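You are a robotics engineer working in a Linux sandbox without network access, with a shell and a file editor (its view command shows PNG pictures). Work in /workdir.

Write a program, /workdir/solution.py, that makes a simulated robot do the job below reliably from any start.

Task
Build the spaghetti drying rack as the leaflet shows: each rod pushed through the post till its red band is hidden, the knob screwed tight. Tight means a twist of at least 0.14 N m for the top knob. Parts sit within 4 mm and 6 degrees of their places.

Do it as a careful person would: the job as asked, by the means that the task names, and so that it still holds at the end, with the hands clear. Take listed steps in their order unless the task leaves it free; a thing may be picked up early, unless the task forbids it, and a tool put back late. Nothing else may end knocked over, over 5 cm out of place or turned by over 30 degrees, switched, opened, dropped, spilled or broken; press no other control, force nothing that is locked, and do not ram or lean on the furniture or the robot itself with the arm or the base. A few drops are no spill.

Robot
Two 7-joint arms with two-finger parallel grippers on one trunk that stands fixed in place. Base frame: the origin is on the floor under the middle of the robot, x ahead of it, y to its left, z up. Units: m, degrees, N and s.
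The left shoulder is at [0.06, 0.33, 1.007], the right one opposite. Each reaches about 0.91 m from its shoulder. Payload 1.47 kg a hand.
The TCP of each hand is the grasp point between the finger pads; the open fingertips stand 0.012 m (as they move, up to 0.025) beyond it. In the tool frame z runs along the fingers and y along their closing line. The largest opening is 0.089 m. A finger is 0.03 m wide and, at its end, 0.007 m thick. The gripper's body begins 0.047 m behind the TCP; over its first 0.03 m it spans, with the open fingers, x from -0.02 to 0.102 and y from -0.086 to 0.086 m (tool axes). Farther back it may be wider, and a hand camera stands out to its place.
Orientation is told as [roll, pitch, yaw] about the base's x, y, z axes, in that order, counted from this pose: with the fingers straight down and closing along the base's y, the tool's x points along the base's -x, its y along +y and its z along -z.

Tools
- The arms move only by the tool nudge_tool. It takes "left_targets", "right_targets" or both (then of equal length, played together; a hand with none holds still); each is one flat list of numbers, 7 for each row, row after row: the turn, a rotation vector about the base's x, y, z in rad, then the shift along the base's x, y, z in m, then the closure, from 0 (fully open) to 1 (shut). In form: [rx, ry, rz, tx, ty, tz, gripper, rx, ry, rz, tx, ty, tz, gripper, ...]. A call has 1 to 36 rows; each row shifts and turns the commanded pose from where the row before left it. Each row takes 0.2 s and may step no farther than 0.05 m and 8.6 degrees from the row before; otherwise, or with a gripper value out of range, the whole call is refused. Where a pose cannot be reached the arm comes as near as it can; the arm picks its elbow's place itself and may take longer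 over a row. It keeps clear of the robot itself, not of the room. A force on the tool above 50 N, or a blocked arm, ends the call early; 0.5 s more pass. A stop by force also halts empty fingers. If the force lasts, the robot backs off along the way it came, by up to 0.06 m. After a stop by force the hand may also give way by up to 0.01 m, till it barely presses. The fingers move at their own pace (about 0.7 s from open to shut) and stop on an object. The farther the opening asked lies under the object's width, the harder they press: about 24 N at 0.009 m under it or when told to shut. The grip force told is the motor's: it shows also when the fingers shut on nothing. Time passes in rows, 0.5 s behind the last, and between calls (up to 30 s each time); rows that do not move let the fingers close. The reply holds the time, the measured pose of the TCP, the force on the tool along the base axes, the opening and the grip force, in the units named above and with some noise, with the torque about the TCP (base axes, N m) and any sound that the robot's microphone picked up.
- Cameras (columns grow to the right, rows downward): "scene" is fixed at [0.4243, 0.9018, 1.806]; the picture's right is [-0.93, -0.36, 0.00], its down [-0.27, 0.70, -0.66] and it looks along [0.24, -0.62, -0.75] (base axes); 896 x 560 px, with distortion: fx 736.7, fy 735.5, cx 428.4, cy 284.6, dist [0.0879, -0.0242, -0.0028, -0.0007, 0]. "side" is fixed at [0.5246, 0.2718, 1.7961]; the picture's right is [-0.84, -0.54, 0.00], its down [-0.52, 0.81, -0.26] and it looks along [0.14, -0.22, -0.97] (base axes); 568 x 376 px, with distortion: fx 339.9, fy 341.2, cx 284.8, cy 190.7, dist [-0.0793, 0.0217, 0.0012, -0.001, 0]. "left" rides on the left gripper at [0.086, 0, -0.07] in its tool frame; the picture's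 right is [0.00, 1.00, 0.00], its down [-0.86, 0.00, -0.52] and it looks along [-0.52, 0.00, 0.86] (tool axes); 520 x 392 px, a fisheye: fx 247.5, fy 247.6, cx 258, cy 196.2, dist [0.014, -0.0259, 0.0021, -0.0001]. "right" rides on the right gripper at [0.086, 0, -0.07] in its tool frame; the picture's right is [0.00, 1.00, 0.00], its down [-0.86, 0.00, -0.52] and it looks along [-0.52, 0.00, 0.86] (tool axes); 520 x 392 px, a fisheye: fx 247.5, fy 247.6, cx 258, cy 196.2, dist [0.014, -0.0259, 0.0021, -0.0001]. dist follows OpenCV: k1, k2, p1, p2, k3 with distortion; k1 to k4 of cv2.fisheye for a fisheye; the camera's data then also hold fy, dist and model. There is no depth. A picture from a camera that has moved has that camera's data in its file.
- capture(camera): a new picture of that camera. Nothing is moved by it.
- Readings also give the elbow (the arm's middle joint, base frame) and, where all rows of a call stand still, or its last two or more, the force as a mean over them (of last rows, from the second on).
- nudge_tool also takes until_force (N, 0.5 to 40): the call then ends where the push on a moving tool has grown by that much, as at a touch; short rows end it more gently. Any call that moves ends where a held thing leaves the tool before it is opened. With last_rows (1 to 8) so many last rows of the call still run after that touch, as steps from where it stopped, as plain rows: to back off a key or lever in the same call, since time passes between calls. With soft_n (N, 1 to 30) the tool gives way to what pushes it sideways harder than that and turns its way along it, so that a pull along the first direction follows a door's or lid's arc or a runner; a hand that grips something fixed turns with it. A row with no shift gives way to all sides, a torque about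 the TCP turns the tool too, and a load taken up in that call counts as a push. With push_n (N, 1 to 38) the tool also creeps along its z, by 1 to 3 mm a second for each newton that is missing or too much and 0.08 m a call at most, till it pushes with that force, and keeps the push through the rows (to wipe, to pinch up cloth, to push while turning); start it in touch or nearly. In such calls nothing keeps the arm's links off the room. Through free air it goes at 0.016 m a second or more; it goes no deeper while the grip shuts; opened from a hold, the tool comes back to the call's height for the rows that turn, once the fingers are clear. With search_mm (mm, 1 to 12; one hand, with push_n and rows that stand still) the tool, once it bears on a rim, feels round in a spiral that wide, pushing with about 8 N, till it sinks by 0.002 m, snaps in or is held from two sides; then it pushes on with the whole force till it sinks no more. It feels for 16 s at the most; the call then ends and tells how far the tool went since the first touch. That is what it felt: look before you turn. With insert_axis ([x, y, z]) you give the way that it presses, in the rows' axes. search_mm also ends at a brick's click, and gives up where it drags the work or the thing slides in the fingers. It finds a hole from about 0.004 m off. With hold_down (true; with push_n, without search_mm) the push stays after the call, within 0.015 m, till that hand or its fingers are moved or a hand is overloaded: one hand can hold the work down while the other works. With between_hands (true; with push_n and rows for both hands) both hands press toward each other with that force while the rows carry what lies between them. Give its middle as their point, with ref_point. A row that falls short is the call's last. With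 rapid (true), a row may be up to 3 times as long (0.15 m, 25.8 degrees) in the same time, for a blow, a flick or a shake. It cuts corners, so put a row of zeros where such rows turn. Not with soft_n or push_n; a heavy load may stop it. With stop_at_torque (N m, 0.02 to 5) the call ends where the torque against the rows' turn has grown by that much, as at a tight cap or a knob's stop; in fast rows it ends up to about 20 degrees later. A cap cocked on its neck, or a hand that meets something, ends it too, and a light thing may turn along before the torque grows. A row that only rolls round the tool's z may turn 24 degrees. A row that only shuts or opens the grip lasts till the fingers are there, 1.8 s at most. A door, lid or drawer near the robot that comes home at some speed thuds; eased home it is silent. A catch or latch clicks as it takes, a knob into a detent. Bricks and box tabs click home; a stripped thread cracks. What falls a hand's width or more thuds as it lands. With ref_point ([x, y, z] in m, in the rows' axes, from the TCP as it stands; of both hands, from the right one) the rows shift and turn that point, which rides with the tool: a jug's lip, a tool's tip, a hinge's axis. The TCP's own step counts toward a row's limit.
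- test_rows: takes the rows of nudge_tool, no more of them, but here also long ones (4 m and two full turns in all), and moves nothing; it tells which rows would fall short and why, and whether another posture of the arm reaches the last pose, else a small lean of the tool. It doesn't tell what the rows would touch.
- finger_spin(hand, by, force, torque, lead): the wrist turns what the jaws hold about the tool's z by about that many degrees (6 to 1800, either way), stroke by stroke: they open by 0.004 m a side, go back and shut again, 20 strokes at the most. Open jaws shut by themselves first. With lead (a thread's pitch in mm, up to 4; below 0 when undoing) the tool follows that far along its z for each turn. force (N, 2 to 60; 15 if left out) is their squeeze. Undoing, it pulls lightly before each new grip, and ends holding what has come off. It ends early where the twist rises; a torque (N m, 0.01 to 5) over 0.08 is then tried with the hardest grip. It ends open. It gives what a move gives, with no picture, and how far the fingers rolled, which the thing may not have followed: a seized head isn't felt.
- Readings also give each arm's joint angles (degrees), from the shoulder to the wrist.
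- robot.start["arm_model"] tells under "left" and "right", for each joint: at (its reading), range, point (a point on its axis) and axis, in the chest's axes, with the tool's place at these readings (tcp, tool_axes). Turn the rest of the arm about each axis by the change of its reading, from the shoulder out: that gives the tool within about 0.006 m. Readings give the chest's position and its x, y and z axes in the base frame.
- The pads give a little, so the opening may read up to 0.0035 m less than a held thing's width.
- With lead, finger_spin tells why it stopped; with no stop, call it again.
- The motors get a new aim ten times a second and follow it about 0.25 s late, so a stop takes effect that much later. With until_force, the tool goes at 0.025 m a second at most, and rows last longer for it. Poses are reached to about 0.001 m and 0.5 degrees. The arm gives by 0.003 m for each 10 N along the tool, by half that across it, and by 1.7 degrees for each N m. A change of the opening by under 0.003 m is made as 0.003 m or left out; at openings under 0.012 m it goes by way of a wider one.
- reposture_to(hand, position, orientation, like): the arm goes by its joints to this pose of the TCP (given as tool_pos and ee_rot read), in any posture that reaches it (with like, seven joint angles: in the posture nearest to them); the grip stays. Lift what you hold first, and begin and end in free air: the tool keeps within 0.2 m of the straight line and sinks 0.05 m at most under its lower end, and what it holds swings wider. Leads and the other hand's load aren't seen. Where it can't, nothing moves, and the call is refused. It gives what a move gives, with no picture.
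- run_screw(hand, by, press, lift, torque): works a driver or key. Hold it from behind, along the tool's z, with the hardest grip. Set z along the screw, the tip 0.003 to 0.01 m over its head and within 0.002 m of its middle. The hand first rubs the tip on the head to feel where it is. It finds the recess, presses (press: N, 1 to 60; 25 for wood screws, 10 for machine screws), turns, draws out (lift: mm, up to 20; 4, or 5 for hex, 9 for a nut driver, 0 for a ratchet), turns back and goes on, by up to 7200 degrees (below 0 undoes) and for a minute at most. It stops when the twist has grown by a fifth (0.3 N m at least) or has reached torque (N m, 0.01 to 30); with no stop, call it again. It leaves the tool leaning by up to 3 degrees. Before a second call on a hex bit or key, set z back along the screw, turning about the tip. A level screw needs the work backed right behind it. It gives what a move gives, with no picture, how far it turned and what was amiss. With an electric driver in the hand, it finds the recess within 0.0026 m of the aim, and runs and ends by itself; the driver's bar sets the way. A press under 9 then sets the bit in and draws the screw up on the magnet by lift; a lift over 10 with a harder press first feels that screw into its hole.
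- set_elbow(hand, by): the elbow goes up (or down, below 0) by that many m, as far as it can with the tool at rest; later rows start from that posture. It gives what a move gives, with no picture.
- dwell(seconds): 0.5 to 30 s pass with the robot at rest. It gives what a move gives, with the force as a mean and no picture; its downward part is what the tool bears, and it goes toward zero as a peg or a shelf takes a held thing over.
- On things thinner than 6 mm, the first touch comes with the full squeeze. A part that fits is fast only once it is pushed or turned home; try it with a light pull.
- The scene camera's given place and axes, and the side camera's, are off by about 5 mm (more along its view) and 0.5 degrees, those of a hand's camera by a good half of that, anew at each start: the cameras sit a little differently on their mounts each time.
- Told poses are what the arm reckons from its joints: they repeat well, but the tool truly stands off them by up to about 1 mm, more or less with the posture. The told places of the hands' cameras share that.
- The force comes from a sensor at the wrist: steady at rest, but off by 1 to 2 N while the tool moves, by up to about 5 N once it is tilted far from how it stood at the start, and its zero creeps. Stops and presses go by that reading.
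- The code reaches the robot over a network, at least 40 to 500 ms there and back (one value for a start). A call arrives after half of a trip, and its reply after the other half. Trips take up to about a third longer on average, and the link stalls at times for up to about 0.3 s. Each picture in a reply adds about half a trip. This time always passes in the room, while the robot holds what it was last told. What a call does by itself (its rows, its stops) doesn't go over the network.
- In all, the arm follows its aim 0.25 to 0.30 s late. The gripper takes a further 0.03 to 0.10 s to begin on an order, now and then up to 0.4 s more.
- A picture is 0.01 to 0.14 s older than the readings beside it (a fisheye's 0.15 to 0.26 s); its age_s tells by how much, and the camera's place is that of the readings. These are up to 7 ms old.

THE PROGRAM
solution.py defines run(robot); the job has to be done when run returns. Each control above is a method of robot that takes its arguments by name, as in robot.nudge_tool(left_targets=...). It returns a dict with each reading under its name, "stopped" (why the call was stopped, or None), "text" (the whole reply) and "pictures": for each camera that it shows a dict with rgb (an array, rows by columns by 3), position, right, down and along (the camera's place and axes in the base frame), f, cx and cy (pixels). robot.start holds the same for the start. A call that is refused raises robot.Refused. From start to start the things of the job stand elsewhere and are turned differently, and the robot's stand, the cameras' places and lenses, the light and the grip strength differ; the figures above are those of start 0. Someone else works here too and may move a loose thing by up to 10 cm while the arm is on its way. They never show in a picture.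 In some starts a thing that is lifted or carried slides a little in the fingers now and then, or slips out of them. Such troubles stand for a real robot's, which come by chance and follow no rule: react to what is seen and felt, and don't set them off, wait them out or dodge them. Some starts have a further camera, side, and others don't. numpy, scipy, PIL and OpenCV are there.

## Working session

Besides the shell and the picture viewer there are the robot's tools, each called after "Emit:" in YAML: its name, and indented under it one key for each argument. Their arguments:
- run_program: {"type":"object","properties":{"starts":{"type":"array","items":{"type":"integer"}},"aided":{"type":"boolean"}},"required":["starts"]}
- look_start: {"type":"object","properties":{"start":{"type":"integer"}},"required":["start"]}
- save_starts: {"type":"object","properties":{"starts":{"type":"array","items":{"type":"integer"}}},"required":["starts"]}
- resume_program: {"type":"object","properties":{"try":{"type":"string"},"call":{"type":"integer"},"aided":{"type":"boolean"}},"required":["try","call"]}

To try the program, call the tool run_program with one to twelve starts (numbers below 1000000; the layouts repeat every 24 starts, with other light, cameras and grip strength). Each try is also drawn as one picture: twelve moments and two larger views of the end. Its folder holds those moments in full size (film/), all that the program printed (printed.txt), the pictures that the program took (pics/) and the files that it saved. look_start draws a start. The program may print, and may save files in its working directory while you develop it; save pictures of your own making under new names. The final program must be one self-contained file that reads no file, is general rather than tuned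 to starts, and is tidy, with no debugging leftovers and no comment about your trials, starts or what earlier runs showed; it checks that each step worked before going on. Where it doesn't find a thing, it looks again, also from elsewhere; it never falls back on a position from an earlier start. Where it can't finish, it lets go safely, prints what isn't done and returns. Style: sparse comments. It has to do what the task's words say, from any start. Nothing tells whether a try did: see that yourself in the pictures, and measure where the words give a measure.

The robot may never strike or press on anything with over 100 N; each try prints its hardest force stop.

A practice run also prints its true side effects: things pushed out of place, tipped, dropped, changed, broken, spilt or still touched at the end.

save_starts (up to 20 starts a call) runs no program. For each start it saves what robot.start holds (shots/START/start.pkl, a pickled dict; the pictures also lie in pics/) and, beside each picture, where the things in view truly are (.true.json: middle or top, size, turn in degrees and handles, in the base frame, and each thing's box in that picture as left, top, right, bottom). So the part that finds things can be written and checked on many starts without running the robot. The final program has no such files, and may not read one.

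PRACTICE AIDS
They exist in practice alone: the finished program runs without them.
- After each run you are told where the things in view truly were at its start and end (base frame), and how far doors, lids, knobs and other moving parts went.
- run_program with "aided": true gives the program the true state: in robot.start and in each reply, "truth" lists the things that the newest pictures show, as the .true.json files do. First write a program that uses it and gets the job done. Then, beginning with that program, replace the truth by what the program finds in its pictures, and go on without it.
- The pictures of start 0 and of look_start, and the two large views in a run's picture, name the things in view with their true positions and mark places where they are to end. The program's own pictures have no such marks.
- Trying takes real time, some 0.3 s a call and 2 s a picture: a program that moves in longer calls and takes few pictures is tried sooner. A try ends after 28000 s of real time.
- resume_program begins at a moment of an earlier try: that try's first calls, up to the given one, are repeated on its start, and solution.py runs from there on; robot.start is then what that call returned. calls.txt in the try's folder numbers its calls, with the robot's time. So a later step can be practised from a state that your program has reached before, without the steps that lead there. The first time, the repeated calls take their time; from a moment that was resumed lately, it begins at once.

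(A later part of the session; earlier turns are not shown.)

Emit:
run_program:
  starts: [201,202,203,204,205,206,207,208,209,210,211,212]

```text
start 201: the program ran to its end; ended at 1706 s after 890 calls; force stops 0; side effects: none; picture: runs/038_start201/film.png
truly, at the start (base frame, m): lower foot middle [0.733, 0.104, 0.754], turned -107.0 degrees; upper foot middle [0.732, 0.325, 0.762], turned 0.0 degrees; rack post middle [0.701, 0.421, 0.766], turned -90.0 degrees; drying rod middle [0.654, -0.099, 0.766], turned 0.0 degrees; drying rod middle [0.654, -0.128, 0.766], turned 0.0 degrees; drying rod middle [0.654, -0.157, 0.766], turned 0.0 degrees; drying rod middle [0.655, -0.186, 0.766], turned 0.0 degrees; drying rod middle [0.655, -0.217, 0.766], turned 0.0 degrees; drying rod middle [0.655, -0.244, 0.766], turned 0.0 degrees; drying rod middle [0.655, -0.273, 0.766], turned 0.0 degrees; drying rod middle [0.655, -0.304, 0.766], turned 0.0 degrees; drying rod middle [0.656, -0.331, 0.766], turned 0.0 degrees; top knob middle [0.531, 0.334, 0.766], turned -174.0 degrees; tumbler middle [0.416, -0.764, 0.674], turned 180.0 degrees; bread roll middle [0.586, -0.749, 0.658]
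truly, at the end (base frame, m): lower foot middle [0.612, 0.133, 0.754], turned 3.0 degrees; upper foot middle [0.612, 0.133, 0.754], turned 94.0 degrees; rack post middle [0.612, 0.133, 0.903], turned 4.0 degrees; drying rod middle [0.611, 0.136, 0.866], turned -76.0 degrees; drying rod middle [0.611, 0.134, 0.887], turned -58.0 degrees; drying rod middle [0.609, 0.135, 0.908], turned -37.0 degrees; drying rod middle [0.609, 0.133, 0.929], turned -17.0 degrees; drying rod middle [0.612, 0.133, 0.95], turned 2.0 degrees; drying rod middle [0.611, 0.132, 0.971], turned 23.0 degrees; drying rod middle [0.612, 0.132, 0.992], turned 43.0 degrees; drying rod middle [0.612, 0.132, 1.013], turned 63.0 degrees; drying rod middle [0.612, 0.132, 1.034], turned 83.0 degrees; top knob middle [0.612, 0.133, 1.072], turned -171.0 degrees; rod board middle [0.654, -0.213, 0.753], turned -90.0 degrees; post board middle [0.7, 0.369, 0.751], turned -90.0 degrees
The rack is built and the knob is tight.

start 202: the program ran to its end; ended at 2242 s after 1466 calls; force stops 0; side effects: none; picture: runs/038_start202/film.png
truly, at the start (base frame, m): lower foot middle [0.732, 0.002, 0.754], turned -90.0 degrees; upper foot middle [0.732, 0.225, 0.762], turned 0.0 degrees; rack post middle [0.701, 0.321, 0.766], turned -90.0 degrees; drying rod middle [0.638, -0.217, 0.766], turned 11.0 degrees; drying rod middle [0.644, -0.245, 0.766], turned 11.0 degrees; drying rod middle [0.649, -0.274, 0.766], turned 11.0 degrees; drying rod middle [0.655, -0.302, 0.766], turned 11.0 degrees; drying rod middle [0.661, -0.332, 0.766], turned 11.0 degrees; drying rod middle [0.667, -0.359, 0.766], turned 11.0 degrees; drying rod middle [0.672, -0.387, 0.766], turned 11.0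 degrees; drying rod middle [0.678, -0.417, 0.766], turned 11.0 degrees; drying rod middle [0.684, -0.444, 0.766], turned 11.0 degrees; top knob middle [0.567, 0.27, 0.766], turned -83.0 degrees; post board middle [0.7, 0.27, 0.751], turned -90.0 degrees; rod board middle [0.661, -0.331, 0.753], turned -79.0 degrees
truly, at the end (base frame, m): lower foot middle [0.559, 0.062, 0.754], turned -177.0 degrees; upper foot middle [0.559, 0.062, 0.754], turned 93.0 degrees; rack post middle [0.559, 0.062, 0.903], turned 3.0 degrees; drying rod middle [0.559, 0.062, 0.866], turned -78.0 degrees; drying rod middle [0.559, 0.062, 0.887], turned -57.0 degrees; drying rod middle [0.558, 0.062, 0.908], turned -37.0 degrees; drying rod middle [0.558, 0.062, 0.929], turned -17.0 degrees; drying rod middle [0.559, 0.062, 0.95], turned 2.0 degrees; drying rod middle [0.559, 0.062, 0.971], turned 23.0 degrees; drying rod middle [0.559, 0.062, 0.992], turned 43.0 degrees; drying rod middle [0.558, 0.06, 1.013], turned 64.0 degrees; drying rod middle [0.559, 0.062, 1.034], turned 84.0 degrees; top knob middle [0.559, 0.062, 1.072], turned -79.0 degrees; rod board middle [0.658, -0.329, 0.753], turned -79.0 degrees; post board middle [0.743, 0.291, 0.751], turned -88.0 degrees
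The rack is built and the knob is tight.

start 203: the program ran to its end; ended at 1483 s after 846 calls; force stops 0; side effects: none; picture: runs/038_start203/film.png
truly, at the start (base frame, m): lower foot middle [0.717, 0.087, 0.754], turned -82.0 degrees; upper foot middle [0.732, 0.325, 0.762], turned 0.0 degrees; rack post middle [0.701, 0.421, 0.766], turned -90.0 degrees; drying rod middle [0.661, -0.12, 0.766], turned 5.0 degrees; drying rod middle [0.663, -0.149, 0.766], turned 5.0 degrees; drying rod middle [0.666, -0.177, 0.766], turned 5.0 degrees; drying rod middle [0.668, -0.206, 0.766], turned 5.0 degrees; drying rod middle [0.671, -0.237, 0.766], turned 5.0 degrees; drying rod middle [0.673, -0.264, 0.766], turned 5.0 degrees; drying rod middle [0.675, -0.293, 0.766], turned 5.0 degrees; drying rod middle [0.678, -0.323, 0.766], turned 5.0 degrees; drying rod middle [0.68, -0.351, 0.766], turned 5.0 degrees; top knob middle [0.548, 0.335, 0.766], turned 127.0 degrees; post board middle [0.7, 0.37, 0.751], turned -90.0 degrees; rod board middle [0.671, -0.236, 0.753], turned -85.0 degrees
truly, at the end (base frame, m): lower foot middle [0.584, 0.106, 0.754], turned -178.0 degrees; upper foot middle [0.584, 0.106, 0.754], turned 92.0 degrees; rack post middle [0.584, 0.106, 0.903], turned 3.0 degrees; drying rod middle [0.584, 0.107, 0.866], turned -79.0 degrees; drying rod middle [0.585, 0.105, 0.887], turned -58.0 degrees; drying rod middle [0.583, 0.107, 0.908], turned -38.0 degrees; drying rod middle [0.583, 0.107, 0.929], turned -19.0 degrees; drying rod middle [0.585, 0.106, 0.95], turned 2.0 degrees; drying rod middle [0.583, 0.106, 0.971], turned 22.0 degrees; drying rod middle [0.583, 0.106, 0.992], turned 42.0 degrees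; drying rod middle [0.583, 0.105, 1.013], turned 63.0 degrees; drying rod middle [0.584, 0.108, 1.034], turned 84.0 degrees; top knob middle [0.584, 0.106, 1.072], turned 130.0 degrees; rod board middle [0.67, -0.237, 0.753], turned -85.0 degrees; post board middle [0.7, 0.37, 0.751], turned -90.0 degrees
The rack is built and the knob is tight.

start 204: the program ran to its end; ended at 1174 s after 654 calls; force stops 0; side effects: none; picture: runs/038_start204/film.png
truly, at the start (base frame, m): lower foot middle [0.733, 0.045, 0.754], turned -96.0 degrees; upper foot middle [0.727, 0.271, 0.762], turned 2.0 degrees; rack post middle [0.692, 0.366, 0.766], turned -88.0 degrees; drying rod middle [0.631, -0.163, 0.766], turned 12.0 degrees; drying rod middle [0.637, -0.192, 0.766], turned 12.0 degrees; drying rod middle [0.643, -0.22, 0.766], turned 12.0 degrees; drying rod middle [0.649, -0.248, 0.766], turned 12.0 degrees; drying rod middle [0.656, -0.278, 0.766], turned 12.0 degrees; drying rod middle [0.662, -0.305, 0.766], turned 12.0 degrees; drying rod middle [0.668, -0.333, 0.766], turned 12.0 degrees; drying rod middle [0.675, -0.363, 0.766], turned 12.0 degrees; drying rod middle [0.681, -0.39, 0.766], turned 12.0 degrees; top knob middle [0.536, 0.219, 0.766], turned -78.0 degrees; rod board middle [0.656, -0.277, 0.753], turned -78.0 degrees
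truly, at the end (base frame, m): lower foot middle [0.602, 0.056, 0.754], turned -179.0 degrees; upper foot middle [0.602, 0.056, 0.754], turned 91.0 degrees; rack post middle [0.602, 0.056, 0.903], turned 3.0 degrees; drying rod middle [0.602, 0.056, 0.866], turned -76.0 degrees; drying rod middle [0.603, 0.056, 0.887], turned -56.0 degrees; drying rod middle [0.602, 0.056, 0.908], turned -36.0 degrees; drying rod middle [0.602, 0.056, 0.929], turned -16.0 degrees; drying rod middle [0.602, 0.056, 0.95], turned 4.0 degrees; drying rod middle [0.602, 0.056, 0.971], turned 23.0 degrees; drying rod middle [0.603, 0.056, 0.992], turned 43.0 degrees; drying rod middle [0.602, 0.056, 1.013], turned 63.0 degrees; drying rod middle [0.602, 0.054, 1.034], turned 82.0 degrees; top knob middle [0.602, 0.056, 1.072], turned -78.0 degrees; rod board middle [0.654, -0.273, 0.753], turned -78.0 degrees; post board middle [0.693, 0.315, 0.751], turned -88.0 degrees
truly, parts that move: brown carton back bottom flap turns from 90 (shut) to 0 (open) degrees: 0 at the start, 0 to 0 on the way, 0 at the end
The rack is built and the knob is tight.

start 205: the program ran to its end; ended at 1563 s after 1029 calls; force stops 0; side effects: none; picture: runs/038_start205/film.png
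truly, at the start (base frame, m): lower foot middle [0.732, 0.181, 0.754], turned -94.0 degrees; upper foot middle [0.788, 0.399, 0.762], turned 16.0 degrees; rack post middle [0.701, 0.521, 0.766], turned -90.0 degrees; drying rod middle [0.718, -0.002, 0.766], turned 3.0 degrees; drying rod middle [0.719, -0.031, 0.766], turned 3.0 degrees; drying rod middle [0.721, -0.06, 0.766], turned 3.0 degrees; drying rod middle [0.722, -0.089, 0.766], turned 3.0 degrees; drying rod middle [0.724, -0.119, 0.766], turned 3.0 degrees; drying rod middle [0.725, -0.146, 0.766], turned 3.0 degrees; drying rod middle [0.727, -0.175, 0.766], turned 3.0 degrees; drying rod middle [0.728, -0.206, 0.766], turned 3.0 degrees; drying rod middle [0.73, -0.233, 0.766], turned 3.0 degrees; top knob middle [0.54, 0.41, 0.766], turned -80.0 degrees; post board middle [0.7, 0.47, 0.751], turned -90.0 degrees; rod board middle [0.724, -0.118, 0.753], turned -87.0 degrees
truly, at the end (base frame, m): lower foot middle [0.598, 0.203, 0.754], turned 17.0 degrees; upper foot middle [0.598, 0.203, 0.754], turned 107.0 degrees; rack post middle [0.599, 0.203, 0.903], turned 19.0 degrees; drying rod middle [0.654, -0.353, 0.765], turned 1.0 degrees; drying rod middle [0.751, -0.247, 0.769], turned 11.0 degrees; drying rod middle [0.599, 0.203, 0.866], turned -62.0 degrees; drying rod middle [0.599, 0.203, 0.887], turned -42.0 degrees; drying rod middle [0.599, 0.203, 0.908], turned -22.0 degrees; drying rod middle [0.598, 0.203, 0.929], turned -2.0 degrees; drying rod middle [0.6, 0.203, 0.95], turned 20.0 degrees; drying rod middle [0.6, 0.204, 0.971], turned 40.0 degrees; drying rod middle [0.599, 0.203, 0.992], turned 59.0 degrees; top knob middle [0.54, 0.41, 0.766], turned -80.0 degrees; post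 board middle [0.7, 0.47, 0.751], turned -90.0 degrees; rod board middle [0.763, -0.34, 0.753], turned -83.0 degrees
Not done: rod 8 and what follows it.

start 206: the program ran to its end; ended at 1514 s after 791 calls; force stops 0; side effects: none; picture: runs/038_start206/film.png
truly, at the start (base frame, m): lower foot middle [0.713, 0.05, 0.754], turned -101.0 degrees; upper foot middle [0.722, 0.273, 0.762], turned 1.0 degrees; rack post middle [0.688, 0.368, 0.766], turned -89.0 degrees; drying rod middle [0.686, -0.176, 0.766], turned -5.0 degrees; drying rod middle [0.683, -0.205, 0.766], turned -5.0 degrees; drying rod middle [0.681, -0.234, 0.766], turned -5.0 degrees; drying rod middle [0.678, -0.263, 0.766], turned -5.0 degrees; drying rod middle [0.675, -0.293, 0.766], turned -5.0 degrees; drying rod middle [0.673, -0.32, 0.766], turned -5.0 degrees; drying rod middle [0.671, -0.349, 0.766], turned -5.0 degrees; drying rod middle [0.668, -0.379, 0.766], turned -5.0 degrees; drying rod middle [0.666, -0.407, 0.766], turned -5.0 degrees; top knob middle [0.523, 0.254, 0.766], turned -136.0 degrees; post board middle [0.689, 0.317, 0.751], turned -89.0 degrees; rod board middle [0.676, -0.292, 0.753], turned -95.0 degrees
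truly, at the end (base frame, m): lower foot middle [0.586, 0.058, 0.754], turned 1.0 degrees; upper foot middle [0.586, 0.058, 0.754], turned 91.0 degrees; rack post middle [0.586, 0.058, 0.903], turned 2.0 degrees; drying rod middle [0.586, 0.059, 0.866], turned -80.0 degrees; drying rod middle [0.586, 0.058, 0.887], turned -60.0 degrees; drying rod middle [0.586, 0.059, 0.908], turned -39.0 degrees; drying rod middle [0.587, 0.058, 0.929], turned -19.0 degrees; drying rod middle [0.586, 0.058, 0.95], turned 1.0 degrees; drying rod middle [0.586, 0.058, 0.971], turned 21.0 degrees; drying rod middle [0.586, 0.058, 0.992], turned 41.0 degrees; drying rod middle [0.586, 0.058, 1.013], turned 61.0 degrees; drying rod middle [0.586, 0.059, 1.034], turned 82.0 degrees; top knob middle [0.586, 0.058, 1.072], turned -134.0 degrees; rod board middle [0.675, -0.29, 0.753], turned -95.0 degrees; post board middle [0.689, 0.318, 0.751], turned -89.0 degrees
truly, parts that move: brown carton back bottom flap turns from 90 (shut) to 0 (open) degrees: 0 at the start, 0 to 0 on the way, 0 at the end
The rack is built and the knob is tight.

start 207: the program ran to its end; ended at 1733 s after 1246 calls; force stops 0; side effects: none; picture: runs/038_start207/film.png
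truly, at the start (base frame, m): lower foot middle [0.729, 0.141, 0.754], turned -94.0 degrees; upper foot middle [0.776, 0.336, 0.762], turned -176.0 degrees; rack post middle [0.691, 0.463, 0.766], turned -91.0 degrees; drying rod middle [0.731, -0.04, 0.766], turned 3.0 degrees; drying rod middle [0.732, -0.069, 0.766], turned 3.0 degrees; drying rod middle [0.734, -0.098, 0.766], turned 3.0 degrees; drying rod middle [0.735, -0.127, 0.766], turned 3.0 degrees; drying rod middle [0.737, -0.157, 0.766], turned 3.0 degrees; drying rod middle [0.738, -0.185, 0.766], turned 3.0 degrees; drying rod middle [0.74, -0.214, 0.766], turned 3.0 degrees; drying rod middle [0.741, -0.244, 0.766], turned 3.0 degrees; drying rod middle [0.743, -0.272, 0.766], turned 3.0 degrees; top knob middle [0.554, 0.322, 0.766], turned 46.0 degrees; post board middle [0.69, 0.412, 0.751], turned -91.0 degrees; rod board middle [0.737, -0.156, 0.753], turned -87.0 degrees
truly, at the end (base frame, m): lower foot middle [0.612, 0.153, 0.754], turned 3.0 degrees; upper foot middle [0.612, 0.154, 0.754], turned -87.0 degrees; rack post middle [0.612, 0.154, 0.903], turned 2.0 degrees; drying rod middle [0.612, 0.153, 0.866], turned -76.0 degrees; drying rod middle [0.612, 0.153, 0.887], turned -56.0 degrees; drying rod middle [0.611, 0.154, 0.908], turned -36.0 degrees; drying rod middle [0.612, 0.153, 0.929], turned -16.0 degrees; drying rod middle [0.612, 0.154, 0.95], turned 4.0 degrees; drying rod middle [0.613, 0.154, 0.971], turned 24.0 degrees; drying rod middle [0.612, 0.154, 0.992], turned 44.0 degrees; drying rod middle [0.612, 0.154, 1.013], turned 63.0 degrees; drying rod middle [0.612, 0.154, 1.034], turned 82.0 degrees; top knob middle [0.718, 0.546, 0.758], turned 45.0 degrees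; post board middle [0.69, 0.412, 0.751], turned -91.0 degrees; rod board middle [0.735, -0.154, 0.753], turned -87.0 degrees
truly, parts that move: brown carton back bottom flap turns from 90 (shut) to 0 (open) degrees: 0 at the start, 0 to 0 on the way, 0 at the end
Not done: the knob and what follows it.

start 208: the program ran to its end; ended at 1401 s after 757 calls; force stops 0; side effects: none; picture: runs/038_start208/film.png
truly, at the start (base frame, m): lower foot middle [0.74, 0.105, 0.754], turned -62.0 degrees; upper foot middle [0.723, 0.327, 0.762], turned 1.0 degrees; rack post middle [0.69, 0.423, 0.766], turned -89.0 degrees; drying rod middle [0.687, -0.097, 0.766], turned -2.0 degrees; drying rod middle [0.686, -0.126, 0.766], turned -2.0 degrees; drying rod middle [0.685, -0.155, 0.766], turned -2.0 degrees; drying rod middle [0.684, -0.184, 0.766], turned -2.0 degrees; drying rod middle [0.683, -0.214, 0.766], turned -2.0 degrees; drying rod middle [0.682, -0.242, 0.766], turned -2.0 degrees; drying rod middle [0.68, -0.271, 0.766], turned -2.0 degrees; drying rod middle [0.679, -0.301, 0.766], turned -2.0 degrees; drying rod middle [0.678, -0.329, 0.766], turned -2.0 degrees; top knob middle [0.551, 0.287, 0.766], turned 139.0 degrees; rod board middle [0.683, -0.213, 0.753], turned -92.0 degrees
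truly, at the end (base frame, m): lower foot middle [0.628, 0.125, 0.754], turned -175.0 degrees; upper foot middle [0.628, 0.125, 0.754], turned 95.0 degrees; rack post middle [0.628, 0.125, 0.903], turned 7.0 degrees; drying rod middle [0.628, 0.125, 0.866], turned -75.0 degrees; drying rod middle [0.628, 0.125, 0.887], turned -52.0 degrees; drying rod middle [0.628, 0.125, 0.908], turned -35.0 degrees; drying rod middle [0.628, 0.125, 0.929], turned -15.0 degrees; drying rod middle [0.629, 0.125, 0.95], turned 6.0 degrees; drying rod middle [0.627, 0.125, 0.971], turned 25.0 degrees; drying rod middle [0.629, 0.126, 0.992], turned 45.0 degrees; drying rod middle [0.627, 0.124, 1.013], turned 65.0 degrees; drying rod middle [0.628, 0.126, 1.034], turned 85.0 degrees; top knob middle [0.628, 0.125, 1.072], turned 137.0 degrees; post board middle [0.69, 0.372, 0.751], turned -89.0 degrees; rod board middle [0.682, -0.214, 0.753], turned -92.0 degrees
truly, parts that move: brown carton back bottom flap turns from 90 (shut) to 0 (open) degrees: 0 at the start, 0 to 0 on the way, 0 at the end; brown carton left bottom flap turns from 90 (shut) to 0 (open) degrees: 0 at the start, 0 to 0 on the way, 0 at the end
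The rack is built and the knob is tight.

start 209: the program ran to its end; ended at 1345 s after 768 calls; force stops 0; side effects: none; picture: runs/038_start209/film.png
truly, at the start (base frame, m): lower foot middle [0.715, 0.098, 0.754], turned -79.0 degrees; upper foot middle [0.717, 0.326, 0.762], turned -5.0 degrees; rack post middle [0.694, 0.425, 0.766], turned -95.0 degrees; drying rod middle [0.738, -0.114, 0.766], turned -5.0 degrees; drying rod middle [0.736, -0.143, 0.766], turned -5.0 degrees; drying rod middle [0.733, -0.172, 0.766], turned -5.0 degrees; drying rod middle [0.731, -0.201, 0.766], turned -5.0 degrees; drying rod middle [0.728, -0.231, 0.766], turned -5.0 degrees; drying rod middle [0.726, -0.259, 0.766], turned -5.0 degrees; drying rod middle [0.723, -0.288, 0.766], turned -5.0 degrees; drying rod middle [0.72, -0.318, 0.766], turned -5.0 degrees; drying rod middle [0.718, -0.346, 0.766], turned -5.0 degrees; top knob middle [0.522, 0.231, 0.758], turned 113.0 degrees; post board middle [0.689, 0.374, 0.751], turned -95.0 degrees
truly, at the end (base frame, m): lower foot middle [0.595, 0.133, 0.754], turned -178.0 degrees; upper foot middle [0.595, 0.132, 0.754], turned 92.0 degrees; rack post middle [0.595, 0.132, 0.903], turned 3.0 degrees; drying rod middle [0.595, 0.132, 0.866], turned -77.0 degrees; drying rod middle [0.595, 0.133, 0.887], turned -56.0 degrees; drying rod middle [0.596, 0.132, 0.908], turned -36.0 degrees; drying rod middle [0.594, 0.133, 0.929], turned -16.0 degrees; drying rod middle [0.595, 0.132, 0.95], turned 3.0 degrees; drying rod middle [0.595, 0.132, 0.971], turned 22.0 degrees; drying rod middle [0.595, 0.132, 0.992], turned 43.0 degrees; drying rod middle [0.595, 0.132, 1.013], turned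 62.0 degrees; drying rod middle [0.595, 0.133, 1.034], turned 84.0 degrees; top knob middle [0.595, 0.132, 1.072], turned 20.0 degrees; post board middle [0.689, 0.374, 0.751], turned -95.0 degrees; rod board middle [0.727, -0.23, 0.753], turned -95.0 degrees
truly, parts that move: brown carton left bottom flap turns from 90 (shut) to 0 (open) degrees: 0 at the start, 0 to 0 on the way, 0 at the end; brown carton back bottom flap turns from 90 (shut) to 0 (open) degrees: 0 at the start, 0 to 0 on the way, 0 at the end
The rack is built and the knob is tight.

start 210: the program ran to its end; ended at 467 s after 278 calls; force stops 0; side effects: none; picture: runs/038_start210/film.png
truly, at the start (base frame, m): lower foot middle [0.719, 0.084, 0.754], turned -106.0 degrees; upper foot middle [0.732, 0.325, 0.762], turned 0.0 degrees; rack post middle [0.701, 0.421, 0.766], turned -90.0 degrees; drying rod middle [0.7, -0.123, 0.766], turned 3.0 degrees; drying rod middle [0.702, -0.152, 0.766], turned 3.0 degrees; drying rod middle [0.704, -0.181, 0.766], turned 3.0 degrees; drying rod middle [0.705, -0.21, 0.766], turned 3.0 degrees; drying rod middle [0.707, -0.24, 0.766], turned 3.0 degrees; drying rod middle [0.709, -0.268, 0.766], turned 3.0 degrees; drying rod middle [0.711, -0.297, 0.766], turned 3.0 degrees; drying rod middle [0.712, -0.327, 0.766], turned 3.0 degrees; drying rod middle [0.714, -0.355, 0.766], turned 3.0 degrees; top knob middle [0.821, 0.224, 0.757], turned 150.0 degrees; rod board middle [0.707, -0.24, 0.753], turned -87.0 degrees
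truly, at the end (base frame, m): lower foot middle [0.719, 0.084, 0.754], turned -106.0 degrees; upper foot middle [0.732, 0.325, 0.762], turned 0.0 degrees; rack post middle [0.701, 0.421, 0.766], turned -90.0 degrees; drying rod middle [0.7, -0.123, 0.766], turned 3.0 degrees; drying rod middle [0.702, -0.152, 0.766], turned 3.0 degrees; drying rod middle [0.704, -0.181, 0.766], turned 3.0 degrees; drying rod middle [0.705, -0.21, 0.766], turned 3.0 degrees; drying rod middle [0.707, -0.24, 0.766], turned 3.0 degrees; drying rod middle [0.709, -0.268, 0.766], turned 3.0 degrees; drying rod middle [0.711, -0.297, 0.766], turned 3.0 degrees; drying rod middle [0.712, -0.327, 0.766], turned 3.0 degrees; drying rod middle [0.714, -0.355, 0.766], turned 3.0 degrees; top knob middle [0.78, 0.13, 0.757], turned 47.0 degrees; post board middle [0.7, 0.37, 0.751], turned -90.0 degrees; rod board middle [0.707, -0.24, 0.753], turned -87.0 degrees
Not done: the lower foot and what follows it.

start 211: the program ran to its end; ended at 1353 s after 723 calls; force stops 0; side effects: none; picture: runs/038_start211/film.png
truly, at the start (base frame, m): lower foot middle [0.767, 0.123, 0.754], turned -97.0 degrees; upper foot middle [0.782, 0.325, 0.762], turned 0.0 degrees; rack post middle [0.751, 0.421, 0.766], turned -90.0 degrees; drying rod middle [0.696, -0.097, 0.766], turned 3.0 degrees; drying rod middle [0.698, -0.126, 0.766], turned 3.0 degrees; drying rod middle [0.699, -0.155, 0.766], turned 3.0 degrees; drying rod middle [0.7, -0.184, 0.766], turned 3.0 degrees; drying rod middle [0.702, -0.215, 0.766], turned 3.0 degrees; drying rod middle [0.703, -0.242, 0.766], turned 3.0 degrees; drying rod middle [0.704, -0.271, 0.766], turned 3.0 degrees; drying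 rod middle [0.706, -0.302, 0.766], turned 3.0 degrees; drying rod middle [0.707, -0.329, 0.766], turned 3.0 degrees; top knob middle [0.605, 0.348, 0.766], turned 157.0 degrees; post board middle [0.75, 0.37, 0.751], turned -90.0 degrees; tumbler middle [0.466, -0.764, 0.674], turned 180.0 degrees
truly, at the end (base frame, m): lower foot middle [0.598, 0.105, 0.754], turned -1.0 degrees; upper foot middle [0.597, 0.105, 0.754], turned 89.0 degrees; rack post middle [0.598, 0.105, 0.903], turned 0.0 degrees; drying rod middle [0.597, 0.106, 0.866], turned -82.0 degrees; drying rod middle [0.597, 0.106, 0.887], turned -62.0 degrees; drying rod middle [0.597, 0.106, 0.908], turned -42.0 degrees; drying rod middle [0.596, 0.106, 0.929], turned -22.0 degrees; drying rod middle [0.597, 0.105, 0.95], turned -2.0 degrees; drying rod middle [0.597, 0.105, 0.971], turned 18.0 degrees; drying rod middle [0.598, 0.105, 0.992], turned 38.0 degrees; drying rod middle [0.597, 0.105, 1.013], turned 58.0 degrees; drying rod middle [0.597, 0.104, 1.034], turned 79.0 degrees; top knob middle [0.598, 0.105, 1.072], turned 160.0 degrees; rod board middle [0.701, -0.215, 0.753], turned -87.0 degrees; post board middle [0.75, 0.37, 0.751], turned -90.0 degrees
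The rack is built and the knob is tight.

start 212: the program ran to its end; ended at 1513 s after 856 calls; force stops 0; side effects: none; picture: runs/038_start212/film.png
truly, at the start (base frame, m): lower foot middle [0.739, 0.092, 0.754], turned -88.0 degrees; upper foot middle [0.732, 0.325, 0.762], turned 0.0 degrees; rack post middle [0.701, 0.421, 0.766], turned -90.0 degrees; drying rod middle [0.669, -0.135, 0.766], turned 10.0 degrees; drying rod middle [0.674, -0.164, 0.766], turned 10.0 degrees; drying rod middle [0.679, -0.192, 0.766], turned 10.0 degrees; drying rod middle [0.684, -0.221, 0.766], turned 10.0 degrees; drying rod middle [0.69, -0.251, 0.766], turned 10.0 degrees; drying rod middle [0.694, -0.278, 0.766], turned 10.0 degrees; drying rod middle [0.7, -0.306, 0.766], turned 10.0 degrees; drying rod middle [0.705, -0.336, 0.766], turned 10.0 degrees; drying rod middle [0.71, -0.363, 0.766], turned 10.0 degrees; top knob middle [0.546, 0.208, 0.758], turned 14.0 degrees
truly, at the end (base frame, m): lower foot middle [0.601, 0.115, 0.754], turned 179.0 degrees; upper foot middle [0.601, 0.114, 0.754], turned 88.0 degrees; rack post middle [0.601, 0.114, 0.903], turned 0.0 degrees; drying rod middle [0.601, 0.115, 0.866], turned -80.0 degrees; drying rod middle [0.601, 0.115, 0.887], turned -60.0 degrees; drying rod middle [0.601, 0.115, 0.908], turned -40.0 degrees; drying rod middle [0.6, 0.115, 0.929], turned -20.0 degrees; drying rod middle [0.601, 0.114, 0.95], turned 0.0 degrees; drying rod middle [0.601, 0.114, 0.971], turned 20.0 degrees; drying rod middle [0.601, 0.114, 0.992], turned 40.0 degrees; drying rod middle [0.601, 0.114, 1.013], turned 60.0 degrees; drying rod middle [0.601, 0.114, 1.034], turned 80.0 degrees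; top knob middle [0.601, 0.114, 1.072], turned 140.0 degrees; rod board middle [0.688, -0.25, 0.753], turned -80.0 degrees; post board middle [0.7, 0.37, 0.751], turned -90.0 degrees
The rack is built and the knob is tight.
```

```bash
cd /workdir; cat dev/short.sh dev/tr.sh; echo; sh dev/short.sh 038_start210 1 70 170
```

```text
#!/bin/sh
# short.sh folder from to [width]
sed -n "$2,$3p" runs/$1/log.txt | sed -e 's/mm \[/ [/g' -e 's/deg / /g' -e 's/  */ /g' -e 's/\[ /[/g' -e 's/ \]/]/g' -e 's/-0\. /0 /g' -e 's/-0\.\]/0]/g' -e 's/0\. /0 /g' -e 's/0\.\]/0]/g' -e 's/, /,/g' -e 's/; the commanded pose is now the measured one//' | cut -c1-${4:-170}
#!/bin/sh
# tr.sh run [width]: trouble lines of a batch
for d in runs/$1_*; do echo "== $d $(tail -1 $d/log.txt)"; grep -nE "^Trouble|^Clearing|^Looking|Error|\[call|draw_near|rise|band -?[1-9]" $d/log.txt | sed -e 's/; the commanded pose is now the measured one//' -e 's/approached as far as the arm can//' -e 's/(1 is at the shoulder)//' -e 's/nudge_tool //' | cut -c1-${2:-150} | head -${3:-14}; done

STEP finding the parts 0.0 call 0
 repose right True [-49,49,89,92,-49,88,-137] [-135,51,143,150,-47,37,27]
 repose left True [40,-8,-12,115,-1,73,-150] [38,-51,-37,151,-41,35,18]
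 repose right True [-138,42,158,117,-23,61,12] [-134,43,156,117,-26,62,15]
 knob_at 0.83 mid [0.822 0.224 0.758] axis [-0.52 -0.85 -0.01]
 knob_at 0.21 mid [0.722 -0.125 0.757] axis [-0.01 -0.13 -0.99]
STEP the lower foot 56.5 call 22
 site [0.596 0.108 0.7406] room 0.165
 knob_at 0.07 mid [0.821 0.224 0.76] axis [-0.01 0.01 1.]
Trouble with the lower foot: the knob is not where it was.
 knob_at 0.82 mid [0.779 0.131 0.757] axis [0.77 -0.64 0]
 v16 survey [('upp',0.92,'?'),('low',0.87,'?'),('pos',0.85,'?'),('kno',0.8,'?')] rods 9
STEP the lower foot 113.5 call 38
 knob_at 0.87 mid [0.779 0.13 0.756] axis [0.77 -0.64 0]
 draw_near knob [0.779 0.13 0.756]
Trouble with the lower foot: the knob lay out of reach.
 repose left True [-101,-25,54,79,-126,-84,135] [-40,-40,19,115,35,67,-34]
 v25 survey [('upp',0.9,'?'),('low',0.87,'?'),('pos',0.84,'?'),('kno',0.83,'?')] rods 9
STEP the lower foot 176.2 call 64
 knob_at 0.88 mid [0.78 0.13 0.758] axis [0.76 -0.65 -0.01]
 draw_near knob [0.78 0.13 0.758]
Trouble with the lower foot: the knob lay out of reach.
 v34 survey [('upp',0.88,'?'),('low',0.88,'?'),('pos',0.81,'?'),('kno',0.81,'?')] rods 9
STEP the lower foot 226.6 call 85
 knob_at 0.89 mid [0.779 0.131 0.756] axis [0.77 -0.64 0]
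 draw_near knob [0.779 0.131 0.756]
Trouble with the lower foot: the knob lay out of reach.
 [call 100 nudge_tool t265.5] ['left hand out of reach,approached as far as the arm can: row 1 (row 1: joint 1,6 at its end (1 is at the shoulder); short by 0.004 m and 1
 repose left True [-101,-25,54,79,-126,-85,134] [-40,-40,19,115,35,67,-34]
 v43 survey [('upp',0.88,'?'),('low',0.87,'?'),('pos',0.82,'?'),('kno',0.8,'?')] rods 9
STEP the lower foot 289.3 call 110
 knob_at 0.84 mid [0.78 0.13 0.758] axis [0.76 -0.65 0]
 draw_near knob [0.78 0.13 0.758]
Trouble with the lower foot: the knob lay out of reach.
 v52 survey [('upp',0.87,'?'),('low',0.83,'?'),('pos',0.81,'?'),('kno',0.79,'?')] rods 9
STEP the lower foot 339.2 call 131
 knob_at 0.87 mid [0.779 0.13 0.756] axis [0.77 -0.64 -0.01]
 draw_near knob [0.779 0.13 0.756]
Trouble with the lower foot: the knob lay out of reach.
 [call 146 nudge_tool t377.8] ['left hand out of reach,approached as far as the arm can: row 1 (row 1: joint 1,6 at its end (1 is at the shoulder); short by 0.003 m and 1
 repose left True [-101,-25,54,79,-126,-85,134] [-41,-40,19,115,36,67,-34]
 v61 survey [('upp',0.86,'?'),('low',0.87,'?'),('pos',0.82,'?'),('kno',0.8,'?')] rods 9
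STEP the lower foot 401.6 call 156
 knob_at 0.85 mid [0.78 0.13 0.758] axis [0.76 -0.65 0]
 draw_near knob [0.78 0.13 0.758]
Trouble with the lower foot: the knob lay out of reach.
 v70 survey [('rod',0.79,'?'),('upp',0.86,'?'),('low',0.84,'?'),('pos',0.8,'?'),('kno',0.78,'?')] rods 9
STEP the lower foot 452.4 call 177
Not done: the lower foot and what follows it.
real 717
```

```bash
cd /workdir; grep -n "STEP\|Trouble" runs/038_start207/log.txt | tail -20 | cut -c1-160; echo; grep -n "STEP\|Trouble" runs/038_start205/log.txt | tail -40 | cut -c1-170
```

```text
152:STEP rod 6 681.9 call 312
174:STEP rod 7 756.7 call 351
192:STEP rod 8 810.5 call 379
214:STEP rod 9 880.3 call 418
232:STEP centring the rods up to rod 9 936.8 call 448
241:STEP the knob 968.4 call 461
243:Trouble with the knob: the knob is not where it was.
248:STEP the knob 1015.1 call 481
254:Trouble with the knob: no free way for the left hand.
260:STEP the knob 1131.1 call 525
266:Trouble with the knob: no free way for the left hand.
272:STEP the knob 1249.9 call 569
278:Trouble with the knob: no free way for the left hand.
284:STEP the knob 1369.2 call 613
290:Trouble with the knob: no free way for the left hand.
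296:STEP the knob 1484.4 call 657
302:Trouble with the knob: no free way for the left hand.
308:STEP the knob 1600.8 call 702
314:Trouble with the knob: no free way for the left hand.
320:STEP the knob 1718.5 call 747

1:STEP finding the parts 0.0 call 0
6:STEP the lower foot 51.7 call 19
14:STEP the upper foot 107.3 call 36
23:STEP the post 137.6 call 57
36:STEP rod 1 222.9 call 97
53:Trouble with rod 1: the right hand did not arrive (stopped in row 6 (right hand): the held thing left the tool; the commanded pose is now the measured one).
59:STEP rod 1 329.5 call 150
78:STEP rod 2 403.2 call 187
88:Trouble with rod 2: the right hand did not arrive (stopped in row 6 (right hand): the held thing left the tool; the commanded pose is now the measured one).
94:STEP rod 2 477.3 call 224
113:STEP rod 3 552.0 call 262
135:STEP rod 4 618.0 call 300
157:STEP rod 5 687.5 call 340
181:STEP rod 6 758.1 call 381
204:STEP rod 7 825.1 call 420
215:Trouble with rod 7: the right hand did not arrive (stopped in row 4 (right hand): the held thing left the tool; the commanded pose is now the measured one).
221:STEP rod 7 899.8 call 460
246:STEP centring the rods up to rod 7 985.0 call 508
273:STEP rod 8 1075.9 call 553
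286:Trouble with rod 8: the rod lay out of reach.
290:STEP rod 8 1134.0 call 583
297:Trouble with rod 8: the rod is not where it was.
301:STEP rod 8 1206.0 call 617
310:Trouble with rod 8: the rod lay out of reach.
314:STEP rod 8 1282.9 call 650
323:Trouble with rod 8: the rod lay out of reach.
327:STEP rod 8 1357.5 call 683
336:Trouble with rod 8: the rod lay out of reach.
340:STEP rod 8 1430.7 call 717
351:STEP rod 8 1483.5 call 744
358:Trouble with rod 8: no free way for the right hand.
364:STEP rod 8 1554.5 call 780
```

```bash
cd /workdir; sh dev/short.sh 038_start207 241 266 230; echo; sh dev/short.sh 038_start205 44 58 200;  sh dev/short.sh 038_start205 78 93 200; sh dev/short.sh 038_start205 204 220 200; sh dev/short.sh 038_start205 273 365 170
```

```text
STEP the knob 968.4 call 461
 knob_at 0.10 mid [0.616 0.54 0.778] axis [-0.02 1. 0.05]
Trouble with the knob: the knob is not where it was.
 v140 rack 0.71 [-0.6 0.1 0.2] [0 0 0] err ?; 0.45 [0.5 0.6 -0.8] [-0.1 -0.9 0] err ?; tilt 1.0
 knob_at 0.79 mid [0.715 0.547 0.759] axis [-0.03 -0.01 1.]
 knob_at 0.14 mid [1.102 -0.027 0.759] axis [0.87 -0.49 -0.01]
 v143 survey [('fee',0.71,'?'),('pos',0.45,'?'),('kno',0.79,'?')] rods 0
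STEP the knob 1015.1 call 481
 knob_at 0.81 mid [0.715 0.547 0.757] axis [-0.02 0 1.]
 v146 refit knob 0.81 [-0.5 -0.4 0.3] [0 0 0] err ?
 v147 refit knob 0.79 [0 0.1 0.3] [0 0 0] err ?
 feel left 30 went 30.2 False F[0.3 0 0.1]
 v148 hold knob 0.80 moved [-0.8 0.2 1.1] [0.1 -1.4 0] err ? w0.0337
Trouble with the knob: no free way for the left hand.
 feel left 80 went 42.1 True F[0.4 0.2 0.2]
 feel left 60 went 59.6 False F[0.4 0.3 0.3]
 v151 rack 0.69 [0 -0.2 0.1] [0 0 0] err ?; 0.42 [-0.3 0 -0.7] [-0.2 -0.1 0] err ?; tilt 1.2
 knob_at 0.78 mid [0.715 0.546 0.759] axis [-0.01 -0.02 1.]
 v158 survey [('fee',0.69,'?'),('pos',0.42,'?'),('kno',0.78,'?')] rods 0
STEP the knob 1131.1 call 525
 knob_at 0.79 mid [0.715 0.545 0.757] axis [-0.02 0.04 1.]
 v161 refit knob 0.80 [-0.4 0.1 0.6] [0 0 0] err ?
 v162 refit knob 0.80 [0 -0.1 0] [0 0 0] err ?
 feel left 30 went 30.7 False F[0.5 0.2 0.3]
 v163 hold knob 0.82 moved [-0.9 -0.2 1.1] [0 -0.9 0] err ? w0.0337
Trouble with the knob: no free way for the left hand.

 v37 rack 0.98 [0 0.2 -0.1] [0 0 -0.2] err ?; 0.89 [-0.5 -0.5 -0.4] [0.1 -0.2 0.4] err ?; tilt 0.1
 v38 rack 0.95 [0 0 0] [0 0 0] err ?; 0.85 [0 0 0] [0 0 -0.4] err ?; tilt 0.1
 spin -27 lift 0.0 -> -14; hand 88
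 v39 rack 0.94 [0 0 0] [0 0 0] err ?; 0.85 [0 0 0] [0 0 0] err ?; tilt 0.1
 spin -5 lift 0.0 -> -2; hand 83
 v40 refit rod 0.97 [0.1 0.8 -0.6] [0.2 0 0] err ?
 v41 refit rod 0.96 [0.4 -0.3 0.1] [-0.2 0 0] err ?
 feel right 30 went 28.0 False F[-1.1 -1. 3.8]
 [call 131 nudge_tool t281.5] stopped in row 6 (right hand): the held thing left the tool 
Trouble with rod 1: the right hand did not arrive (stopped in row 6 (right hand): the held thing left the tool).
 repose right True [-94,-25,53,79,-129,-82,140] [-128,45,153,116,-32,64,18]
 feel left 60 went 59.8 False F[-0.4 0 0]
 v44 rack 0.97 [0.2 -0.1 -0.1] [0 0 -0.2] err ?; 0.88 [0.4 -0.4 -0.2] [0.1 0 0.7] err ?; tilt 0.2
 band 0
 v46 survey [('fee',0.97,'?'),('pos',0.88,'?'),('kno',0.82,'?')] rods 9
STEP rod 2 403.2 call 187
 v57 rack 0.96 [0 0 0] [0 0 0] err ?; 0.83 [0 0.1 0] [0 0 0] err ?; tilt 0.0
 spin -22 lift 0.0 -> -12; hand 63
 v58 rack 0.94 [0 -0.1 0] [0 0 -0.1] err ?; 0.89 [-0.1 -0.6 0] [-0.1 0 0.6] err ?; tilt 0.1
 v59 rack 0.97 [0 0 0] [0 0 0] err ?; 0.87 [0 0 0] [0 0 0.1] err ?; tilt 0.1
 spin -18 lift 0.0 -> -10; hand 85
 v60 refit rod 0.97 [0.7 0.3 -1.1] [0.1 -0.2 0] err ?
 v61 refit rod 0.97 [-0.1 0.3 0] [0 0 0] err ?
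 feel right 30 went 28.3 True F[-1.1 -0.5 0.8]
 [call 205 nudge_tool t430.4] stopped in row 6 (right hand): the held thing left the tool 
Trouble with rod 2: the right hand did not arrive (stopped in row 6 (right hand): the held thing left the tool).
 repose right True [-84,-19,52,78,-139,-78,146] [-128,45,153,116,-31,64,18]
 feel left 60 went 59.7 False F[-0.1 0 -0.2]
 v64 rack 0.96 [-0.3 -0.2 -0.2] [0 0 -0.1] err ?; 0.86 [0 -0.1 -0.6] [0 0.1 0.6] err ?; tilt 0.1
 band 0
 v66 survey [('fee',0.96,'?'),('pos',0.86,'?'),('kno',0.81,'?')] rods 8
STEP rod 7 825.1 call 420
 v122 rack 0.92 [-0.7 0.3 0] [0 0 0.2] err ?; 0.79 [-1. 1. 0.5] [0.4 0.3 1.6] err ?; tilt 0.1
 v123 rack 0.95 [0.1 0 0] [0 0 -0.1] err ?; 0.83 [-0.1 0.1 0] [0 0 -0.5] err ?; tilt 0.1
 spin -28 lift 0.0 -> -15; hand 88
 v124 rack 0.96 [0.2 0 0] [0 0 -0.2] err ?; 0.85 [-0.2 -0.1 0] [0 0 -0.5] err ?; tilt 0.1
 spin -7 lift 0.0 -> -5; hand 81
 v125 refit rod 0.95 [0.5 0.4 -0.4] [0 0 0] err ?
 v126 refit rod 0.96 [-0.1 0.4 0.2] [0.1 0 0] err ?
 feel right 30 went 28.4 False F[-1.5 -0.8 2.9]
 v127 hold rod 0.80 moved [-0.4 0 -0.1] [-0.3 -0.2 0.2] err ? w0.0115
 [call 440 nudge_tool t854.3] stopped in row 4 (right hand): the held thing left the tool 
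Trouble with rod 7: the right hand did not arrive (stopped in row 4 (right hand): the held thing left the tool).
 repose right True [-92,-24,53,79,-131,-81,141] [32,-40,-18,117,-16,59,7]
 feel left 60 went 59.5 False F[0.1 0.3 -0.5]
 v130 rack 0.93 [0.1 -0.2 -0.1] [0 0 -0.4] err ?; 0.87 [0.3 0.2 -0.4] [-0.1 0.2 0] err ?; tilt 0.2
 band 20
 v132 survey [('fee',0.93,'?'),('pos',0.87,'?'),('kno',0.81,'?')] rods 3
STEP rod 8 1075.9 call 553
 v154 rack 0.90 [-0.2 0.8 0] [0 0 0.6] err ?; 0.86 [0.3 0.1 -0.1] [0.1 -0.1 -0.3] err ?; tilt 0.0
 v155 rack 0.94 [0.1 -0.1 0] [0 0 -0.4] err ?; 0.85 [0 0.2 0] [0 0 -0.5] err ?; tilt 0.0
 v156 rack 0.97 [0 0 0] [0 0 0] err ?; 0.82 [-0.1 0 0] [0 0 0] err ?; tilt 0.0
 spin -32 lift 0.0 -> -30; hand 84
 v157 rack 0.96 [0 0 0] [0 0 0] err ?; 0.83 [0 0.1 0] [0 0 0.1] err ?; tilt 0.0
 spin 6 lift 0.0 -> 5; hand 90
 bring rod [0.715 -0.007 0.769] 6
 draw_near rod [0.715 -0.007 0.769]
 feel left 60 went 59.6 False F[-0.2 0.1 -0.9]
 v158 refit rod 0.97 [-0.5 0.4 -1.2] [-0.4 -0.1 0] err ?
 feel right 50 went 48.6 False F[-0.4 0.2 0]
 feel right 110 went 106.2 False F[-1.6 4.8 4.4]
Trouble with rod 8: the rod lay out of reach.
 v161 rack 0.94 [0.1 -0.3 -0.1] [0 0 -0.1] err ?; 0.89 [0.1 0.4 -0.2] [-0.1 0.1 0.5] err ?; tilt 0.2
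 band 39
 v161 survey [('fee',0.94,'?'),('pos',0.89,'?'),('kno',0.82,'?'),('rod',0.69,'?')] rods 2
STEP rod 8 1134.0 call 583
 v162 rack 0.99 [0.2 0.5 0] [0 0 -0.2] err ?; 0.89 [0.4 -0.3 -0.1] [0.1 -0.2 -0.5] err ?; tilt 0.1
 v163 rack 0.99 [0 -0.1 0] [0 0 0.1] err ?; 0.88 [0.4 -0.1 0.4] [0 -0.1 -0.3] err ?; tilt 0.1
 bring rod [0.729 -0.088 0.757] 7
 draw_near rod [0.729 -0.088 0.757]
 feel left 60 went 59.4 False F[-0.4 0.3 -0.9]
 v164 refit rod 0.22 [-1.4 0.3 1.9] [-0.3 -3.3 0] err ?
Trouble with rod 8: the rod is not where it was.
 v167 rack 0.94 [-0.4 -0.5 -0.1] [0 0 0.1] err ?; 0.91 [-1. 0.1 -0.2] [-0.2 0.3 0.5] err ?; tilt 0.2
 band 39
 v172 survey [('fee',0.94,'?'),('pos',0.91,'?'),('kno',0.77,'?'),('rod',0.68,'?')] rods 3
STEP rod 8 1206.0 call 617
 v173 rack 0.97 [0.1 0.4 0] [0 0 -0.2] err ?; 0.86 [0.3 -0.2 -0.2] [0.2 -0.2 -0.2] err ?; tilt 0.1
 v174 rack 0.99 [-0.1 -0.2 0] [0 0 0.2] err ?; 0.89 [0.5 -0.2 0.3] [0 -0.1 -0.2] err ?; tilt 0.1
 bring rod [0.724 -0.093 0.769] 7
 draw_near rod [0.724 -0.093 0.769]
 feel left 60 went 59.7 False F[-0.4 0.2 -0.8]
 v175 refit rod 0.97 [0 0.9 -0.5] [-0.4 -0.1 0] err ?
 feel right 50 went 49.1 False F[-0.7 0.1 -0.2]
 feel right 110 went 92.7 True F[-0.7 0 0.2]
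Trouble with rod 8: the rod lay out of reach.
 v178 rack 0.95 [0 -0.1 -0.1] [0 0 0] err ?; 0.90 [-0.6 0.5 -0.3] [-0.1 0.3 0.6] err ?; tilt 0.2
 band 66
 v181 survey [('fee',0.95,'?'),('pos',0.9,'?'),('kno',0.77,'?')] rods 2
STEP rod 8 1282.9 call 650
 v182 rack 0.98 [0.4 0.5 0] [0 0 -0.1] err ?; 0.91 [0.5 0 0.1] [0.2 -0.2 -0.2] err ?; tilt 0.2
 v183 rack 0.98 [-0.3 -0.2 0] [0 0 0.1] err ?; 0.88 [0.2 0 -0.1] [0 0 -0.5] err ?; tilt 0.2
 bring rod [0.733 -0.168 0.769] 10
 draw_near rod [0.733 -0.168 0.769]
 feel left 60 went 59.9 False F[-0.1 0 -0.5]
 v184 refit rod 0.97 [0.1 1.1 -0.2] [-0.3 -0.1 0] err ?
 feel right 50 went 48.7 False F[-1. 0.5 -0.1]
 feel right 110 went 108.1 False F[-1. 3.4 2.9]
Trouble with rod 8: the rod lay out of reach.
 v187 rack 0.95 [-0.1 -0.3 0] [0 0 0] err ?; 0.91 [-0.9 0.1 0.2] [-0.2 0.3 0.5] err ?; tilt 0.2
 band 0
 v190 survey [('fee',0.95,'?'),('pos',0.91,'?'),('kno',0.76,'?')] rods 2
STEP rod 8 1357.5 call 683
 v191 rack 0.96 [0.3 0.5 0] [0 0 -0.2] err ?; 0.90 [0.3 -0.3 0.1] [0.1 -0.2 -0.3] err ?; tilt 0.1
 v192 rack 0.98 [-0.3 -0.4 0] [0 0 0.1] err ?; 0.88 [0.5 0.1 -0.2] [0 -0.1 -0.1] err ?; tilt 0.2
 bring rod [0.749 -0.255 0.769] 11
 draw_near rod [0.749 -0.255 0.769]
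 feel left 60 went 60.0 False F[-0.5 0 -1.]
 v193 refit rod 0.80 [0.4 0.4 0.7] [-0.3 -0.2 0] err ?
 feel right 50 went 49.7 False F[-0.1 -1.1 1.2]
 feel right 110 went 30.8 True F[-0.1 -1.1 0.8]
Trouble with rod 8: the rod lay out of reach.
 v196 rack 0.95 [0 0 0] [0 0 0] err ?; 0.91 [-0.8 -0.1 0.2] [-0.2 0.3 0.5] err ?; tilt 0.2
 band 0
 v199 survey [('fee',0.95,'?'),('pos',0.91,'?'),('kno',0.79,'?')] rods 2
STEP rod 8 1430.7 call 717
 v200 rack 0.96 [0.6 0.5 0] [0 0 -0.1] err ?; 0.90 [0.4 -0.2 -0.2] [0.1 -0.1 -0.2] err ?; tilt 0.0
 v201 rack 0.98 [-0.5 -0.3 0] [0 0 0.2] err ?; 0.88 [0.3 0.1 0.3] [0 -0.1 -0.3] err ?; tilt 0.1
 bring rod [0.744 -0.229 0.769] 9
 feel left 60 went 60.6 False F[-0.4 0.1 -0.8]
 v202 refit rod 0.90 [0 -0.2 0] [0.3 0 0] err ?
 v203 refit rod 0.97 [0 0.1 0.1] [0 -0.1 0] err ?
 feel right 30 went 29.9 False F[-1.1 -0.6 0.3]
 v204 hold rod 0.96 moved [0 -1.4 0.1] [-0.1 -0.5 0.4] err ? w0.0115
 v205 hold rod 0.96 moved [-0.2 -0.3 0.5] [0 0 0.1] err ? w0.0115
 feel right 14 went 5.3 True F[-1.7 -0.7 1.4]
STEP rod 8 1483.5 call 744
 v206 rack 0.97 [0.2 0.1 0] [0 0 -0.2] err ?; 0.87 [0 0 0.1] [0 0 -0.1] err ?; tilt 0.2
 v207 rack 0.99 [-0.2 -0.3 0] [0 0 0.2] err ?; 0.86 [-0.1 0 -0.2] [0 0 0.1] err ?; tilt 0.2
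 v208 refit rod 0.91 [-1. 0.6 -0.3] [0 -0.9 0] err ?
 v209 refit rod 0.89 [0.1 0.2 -0.2] [0.1 0 0] err ?
 feel right 30 went 28.4 True F[-1.6 -0.7 0.6]
 v210 hold rod 0.66 moved [-0.4 -0.9 -0.4] [0.1 -0.1 0] err ? w0.0115
Trouble with rod 8: no free way for the right hand.
 feel right 88 went 41.0 True F[-2.3 -0.3 0.9]
 feel left 60 went 59.9 False F[-0.3 0.2 -1.1]
 v213 rack 0.94 [-0.2 -0.3 -0.1] [0 0 0.1] err ?; 0.91 [-0.9 0.1 -0.1] [-0.2 0.3 0.6] err ?; tilt 0.2
 band 0
 v215 survey [('fee',0.94,'?'),('pos',0.91,'?'),('kno',0.83,'?')] rods 2
STEP rod 8 1554.5 call 780
Not done: rod 8 and what follows it.
```

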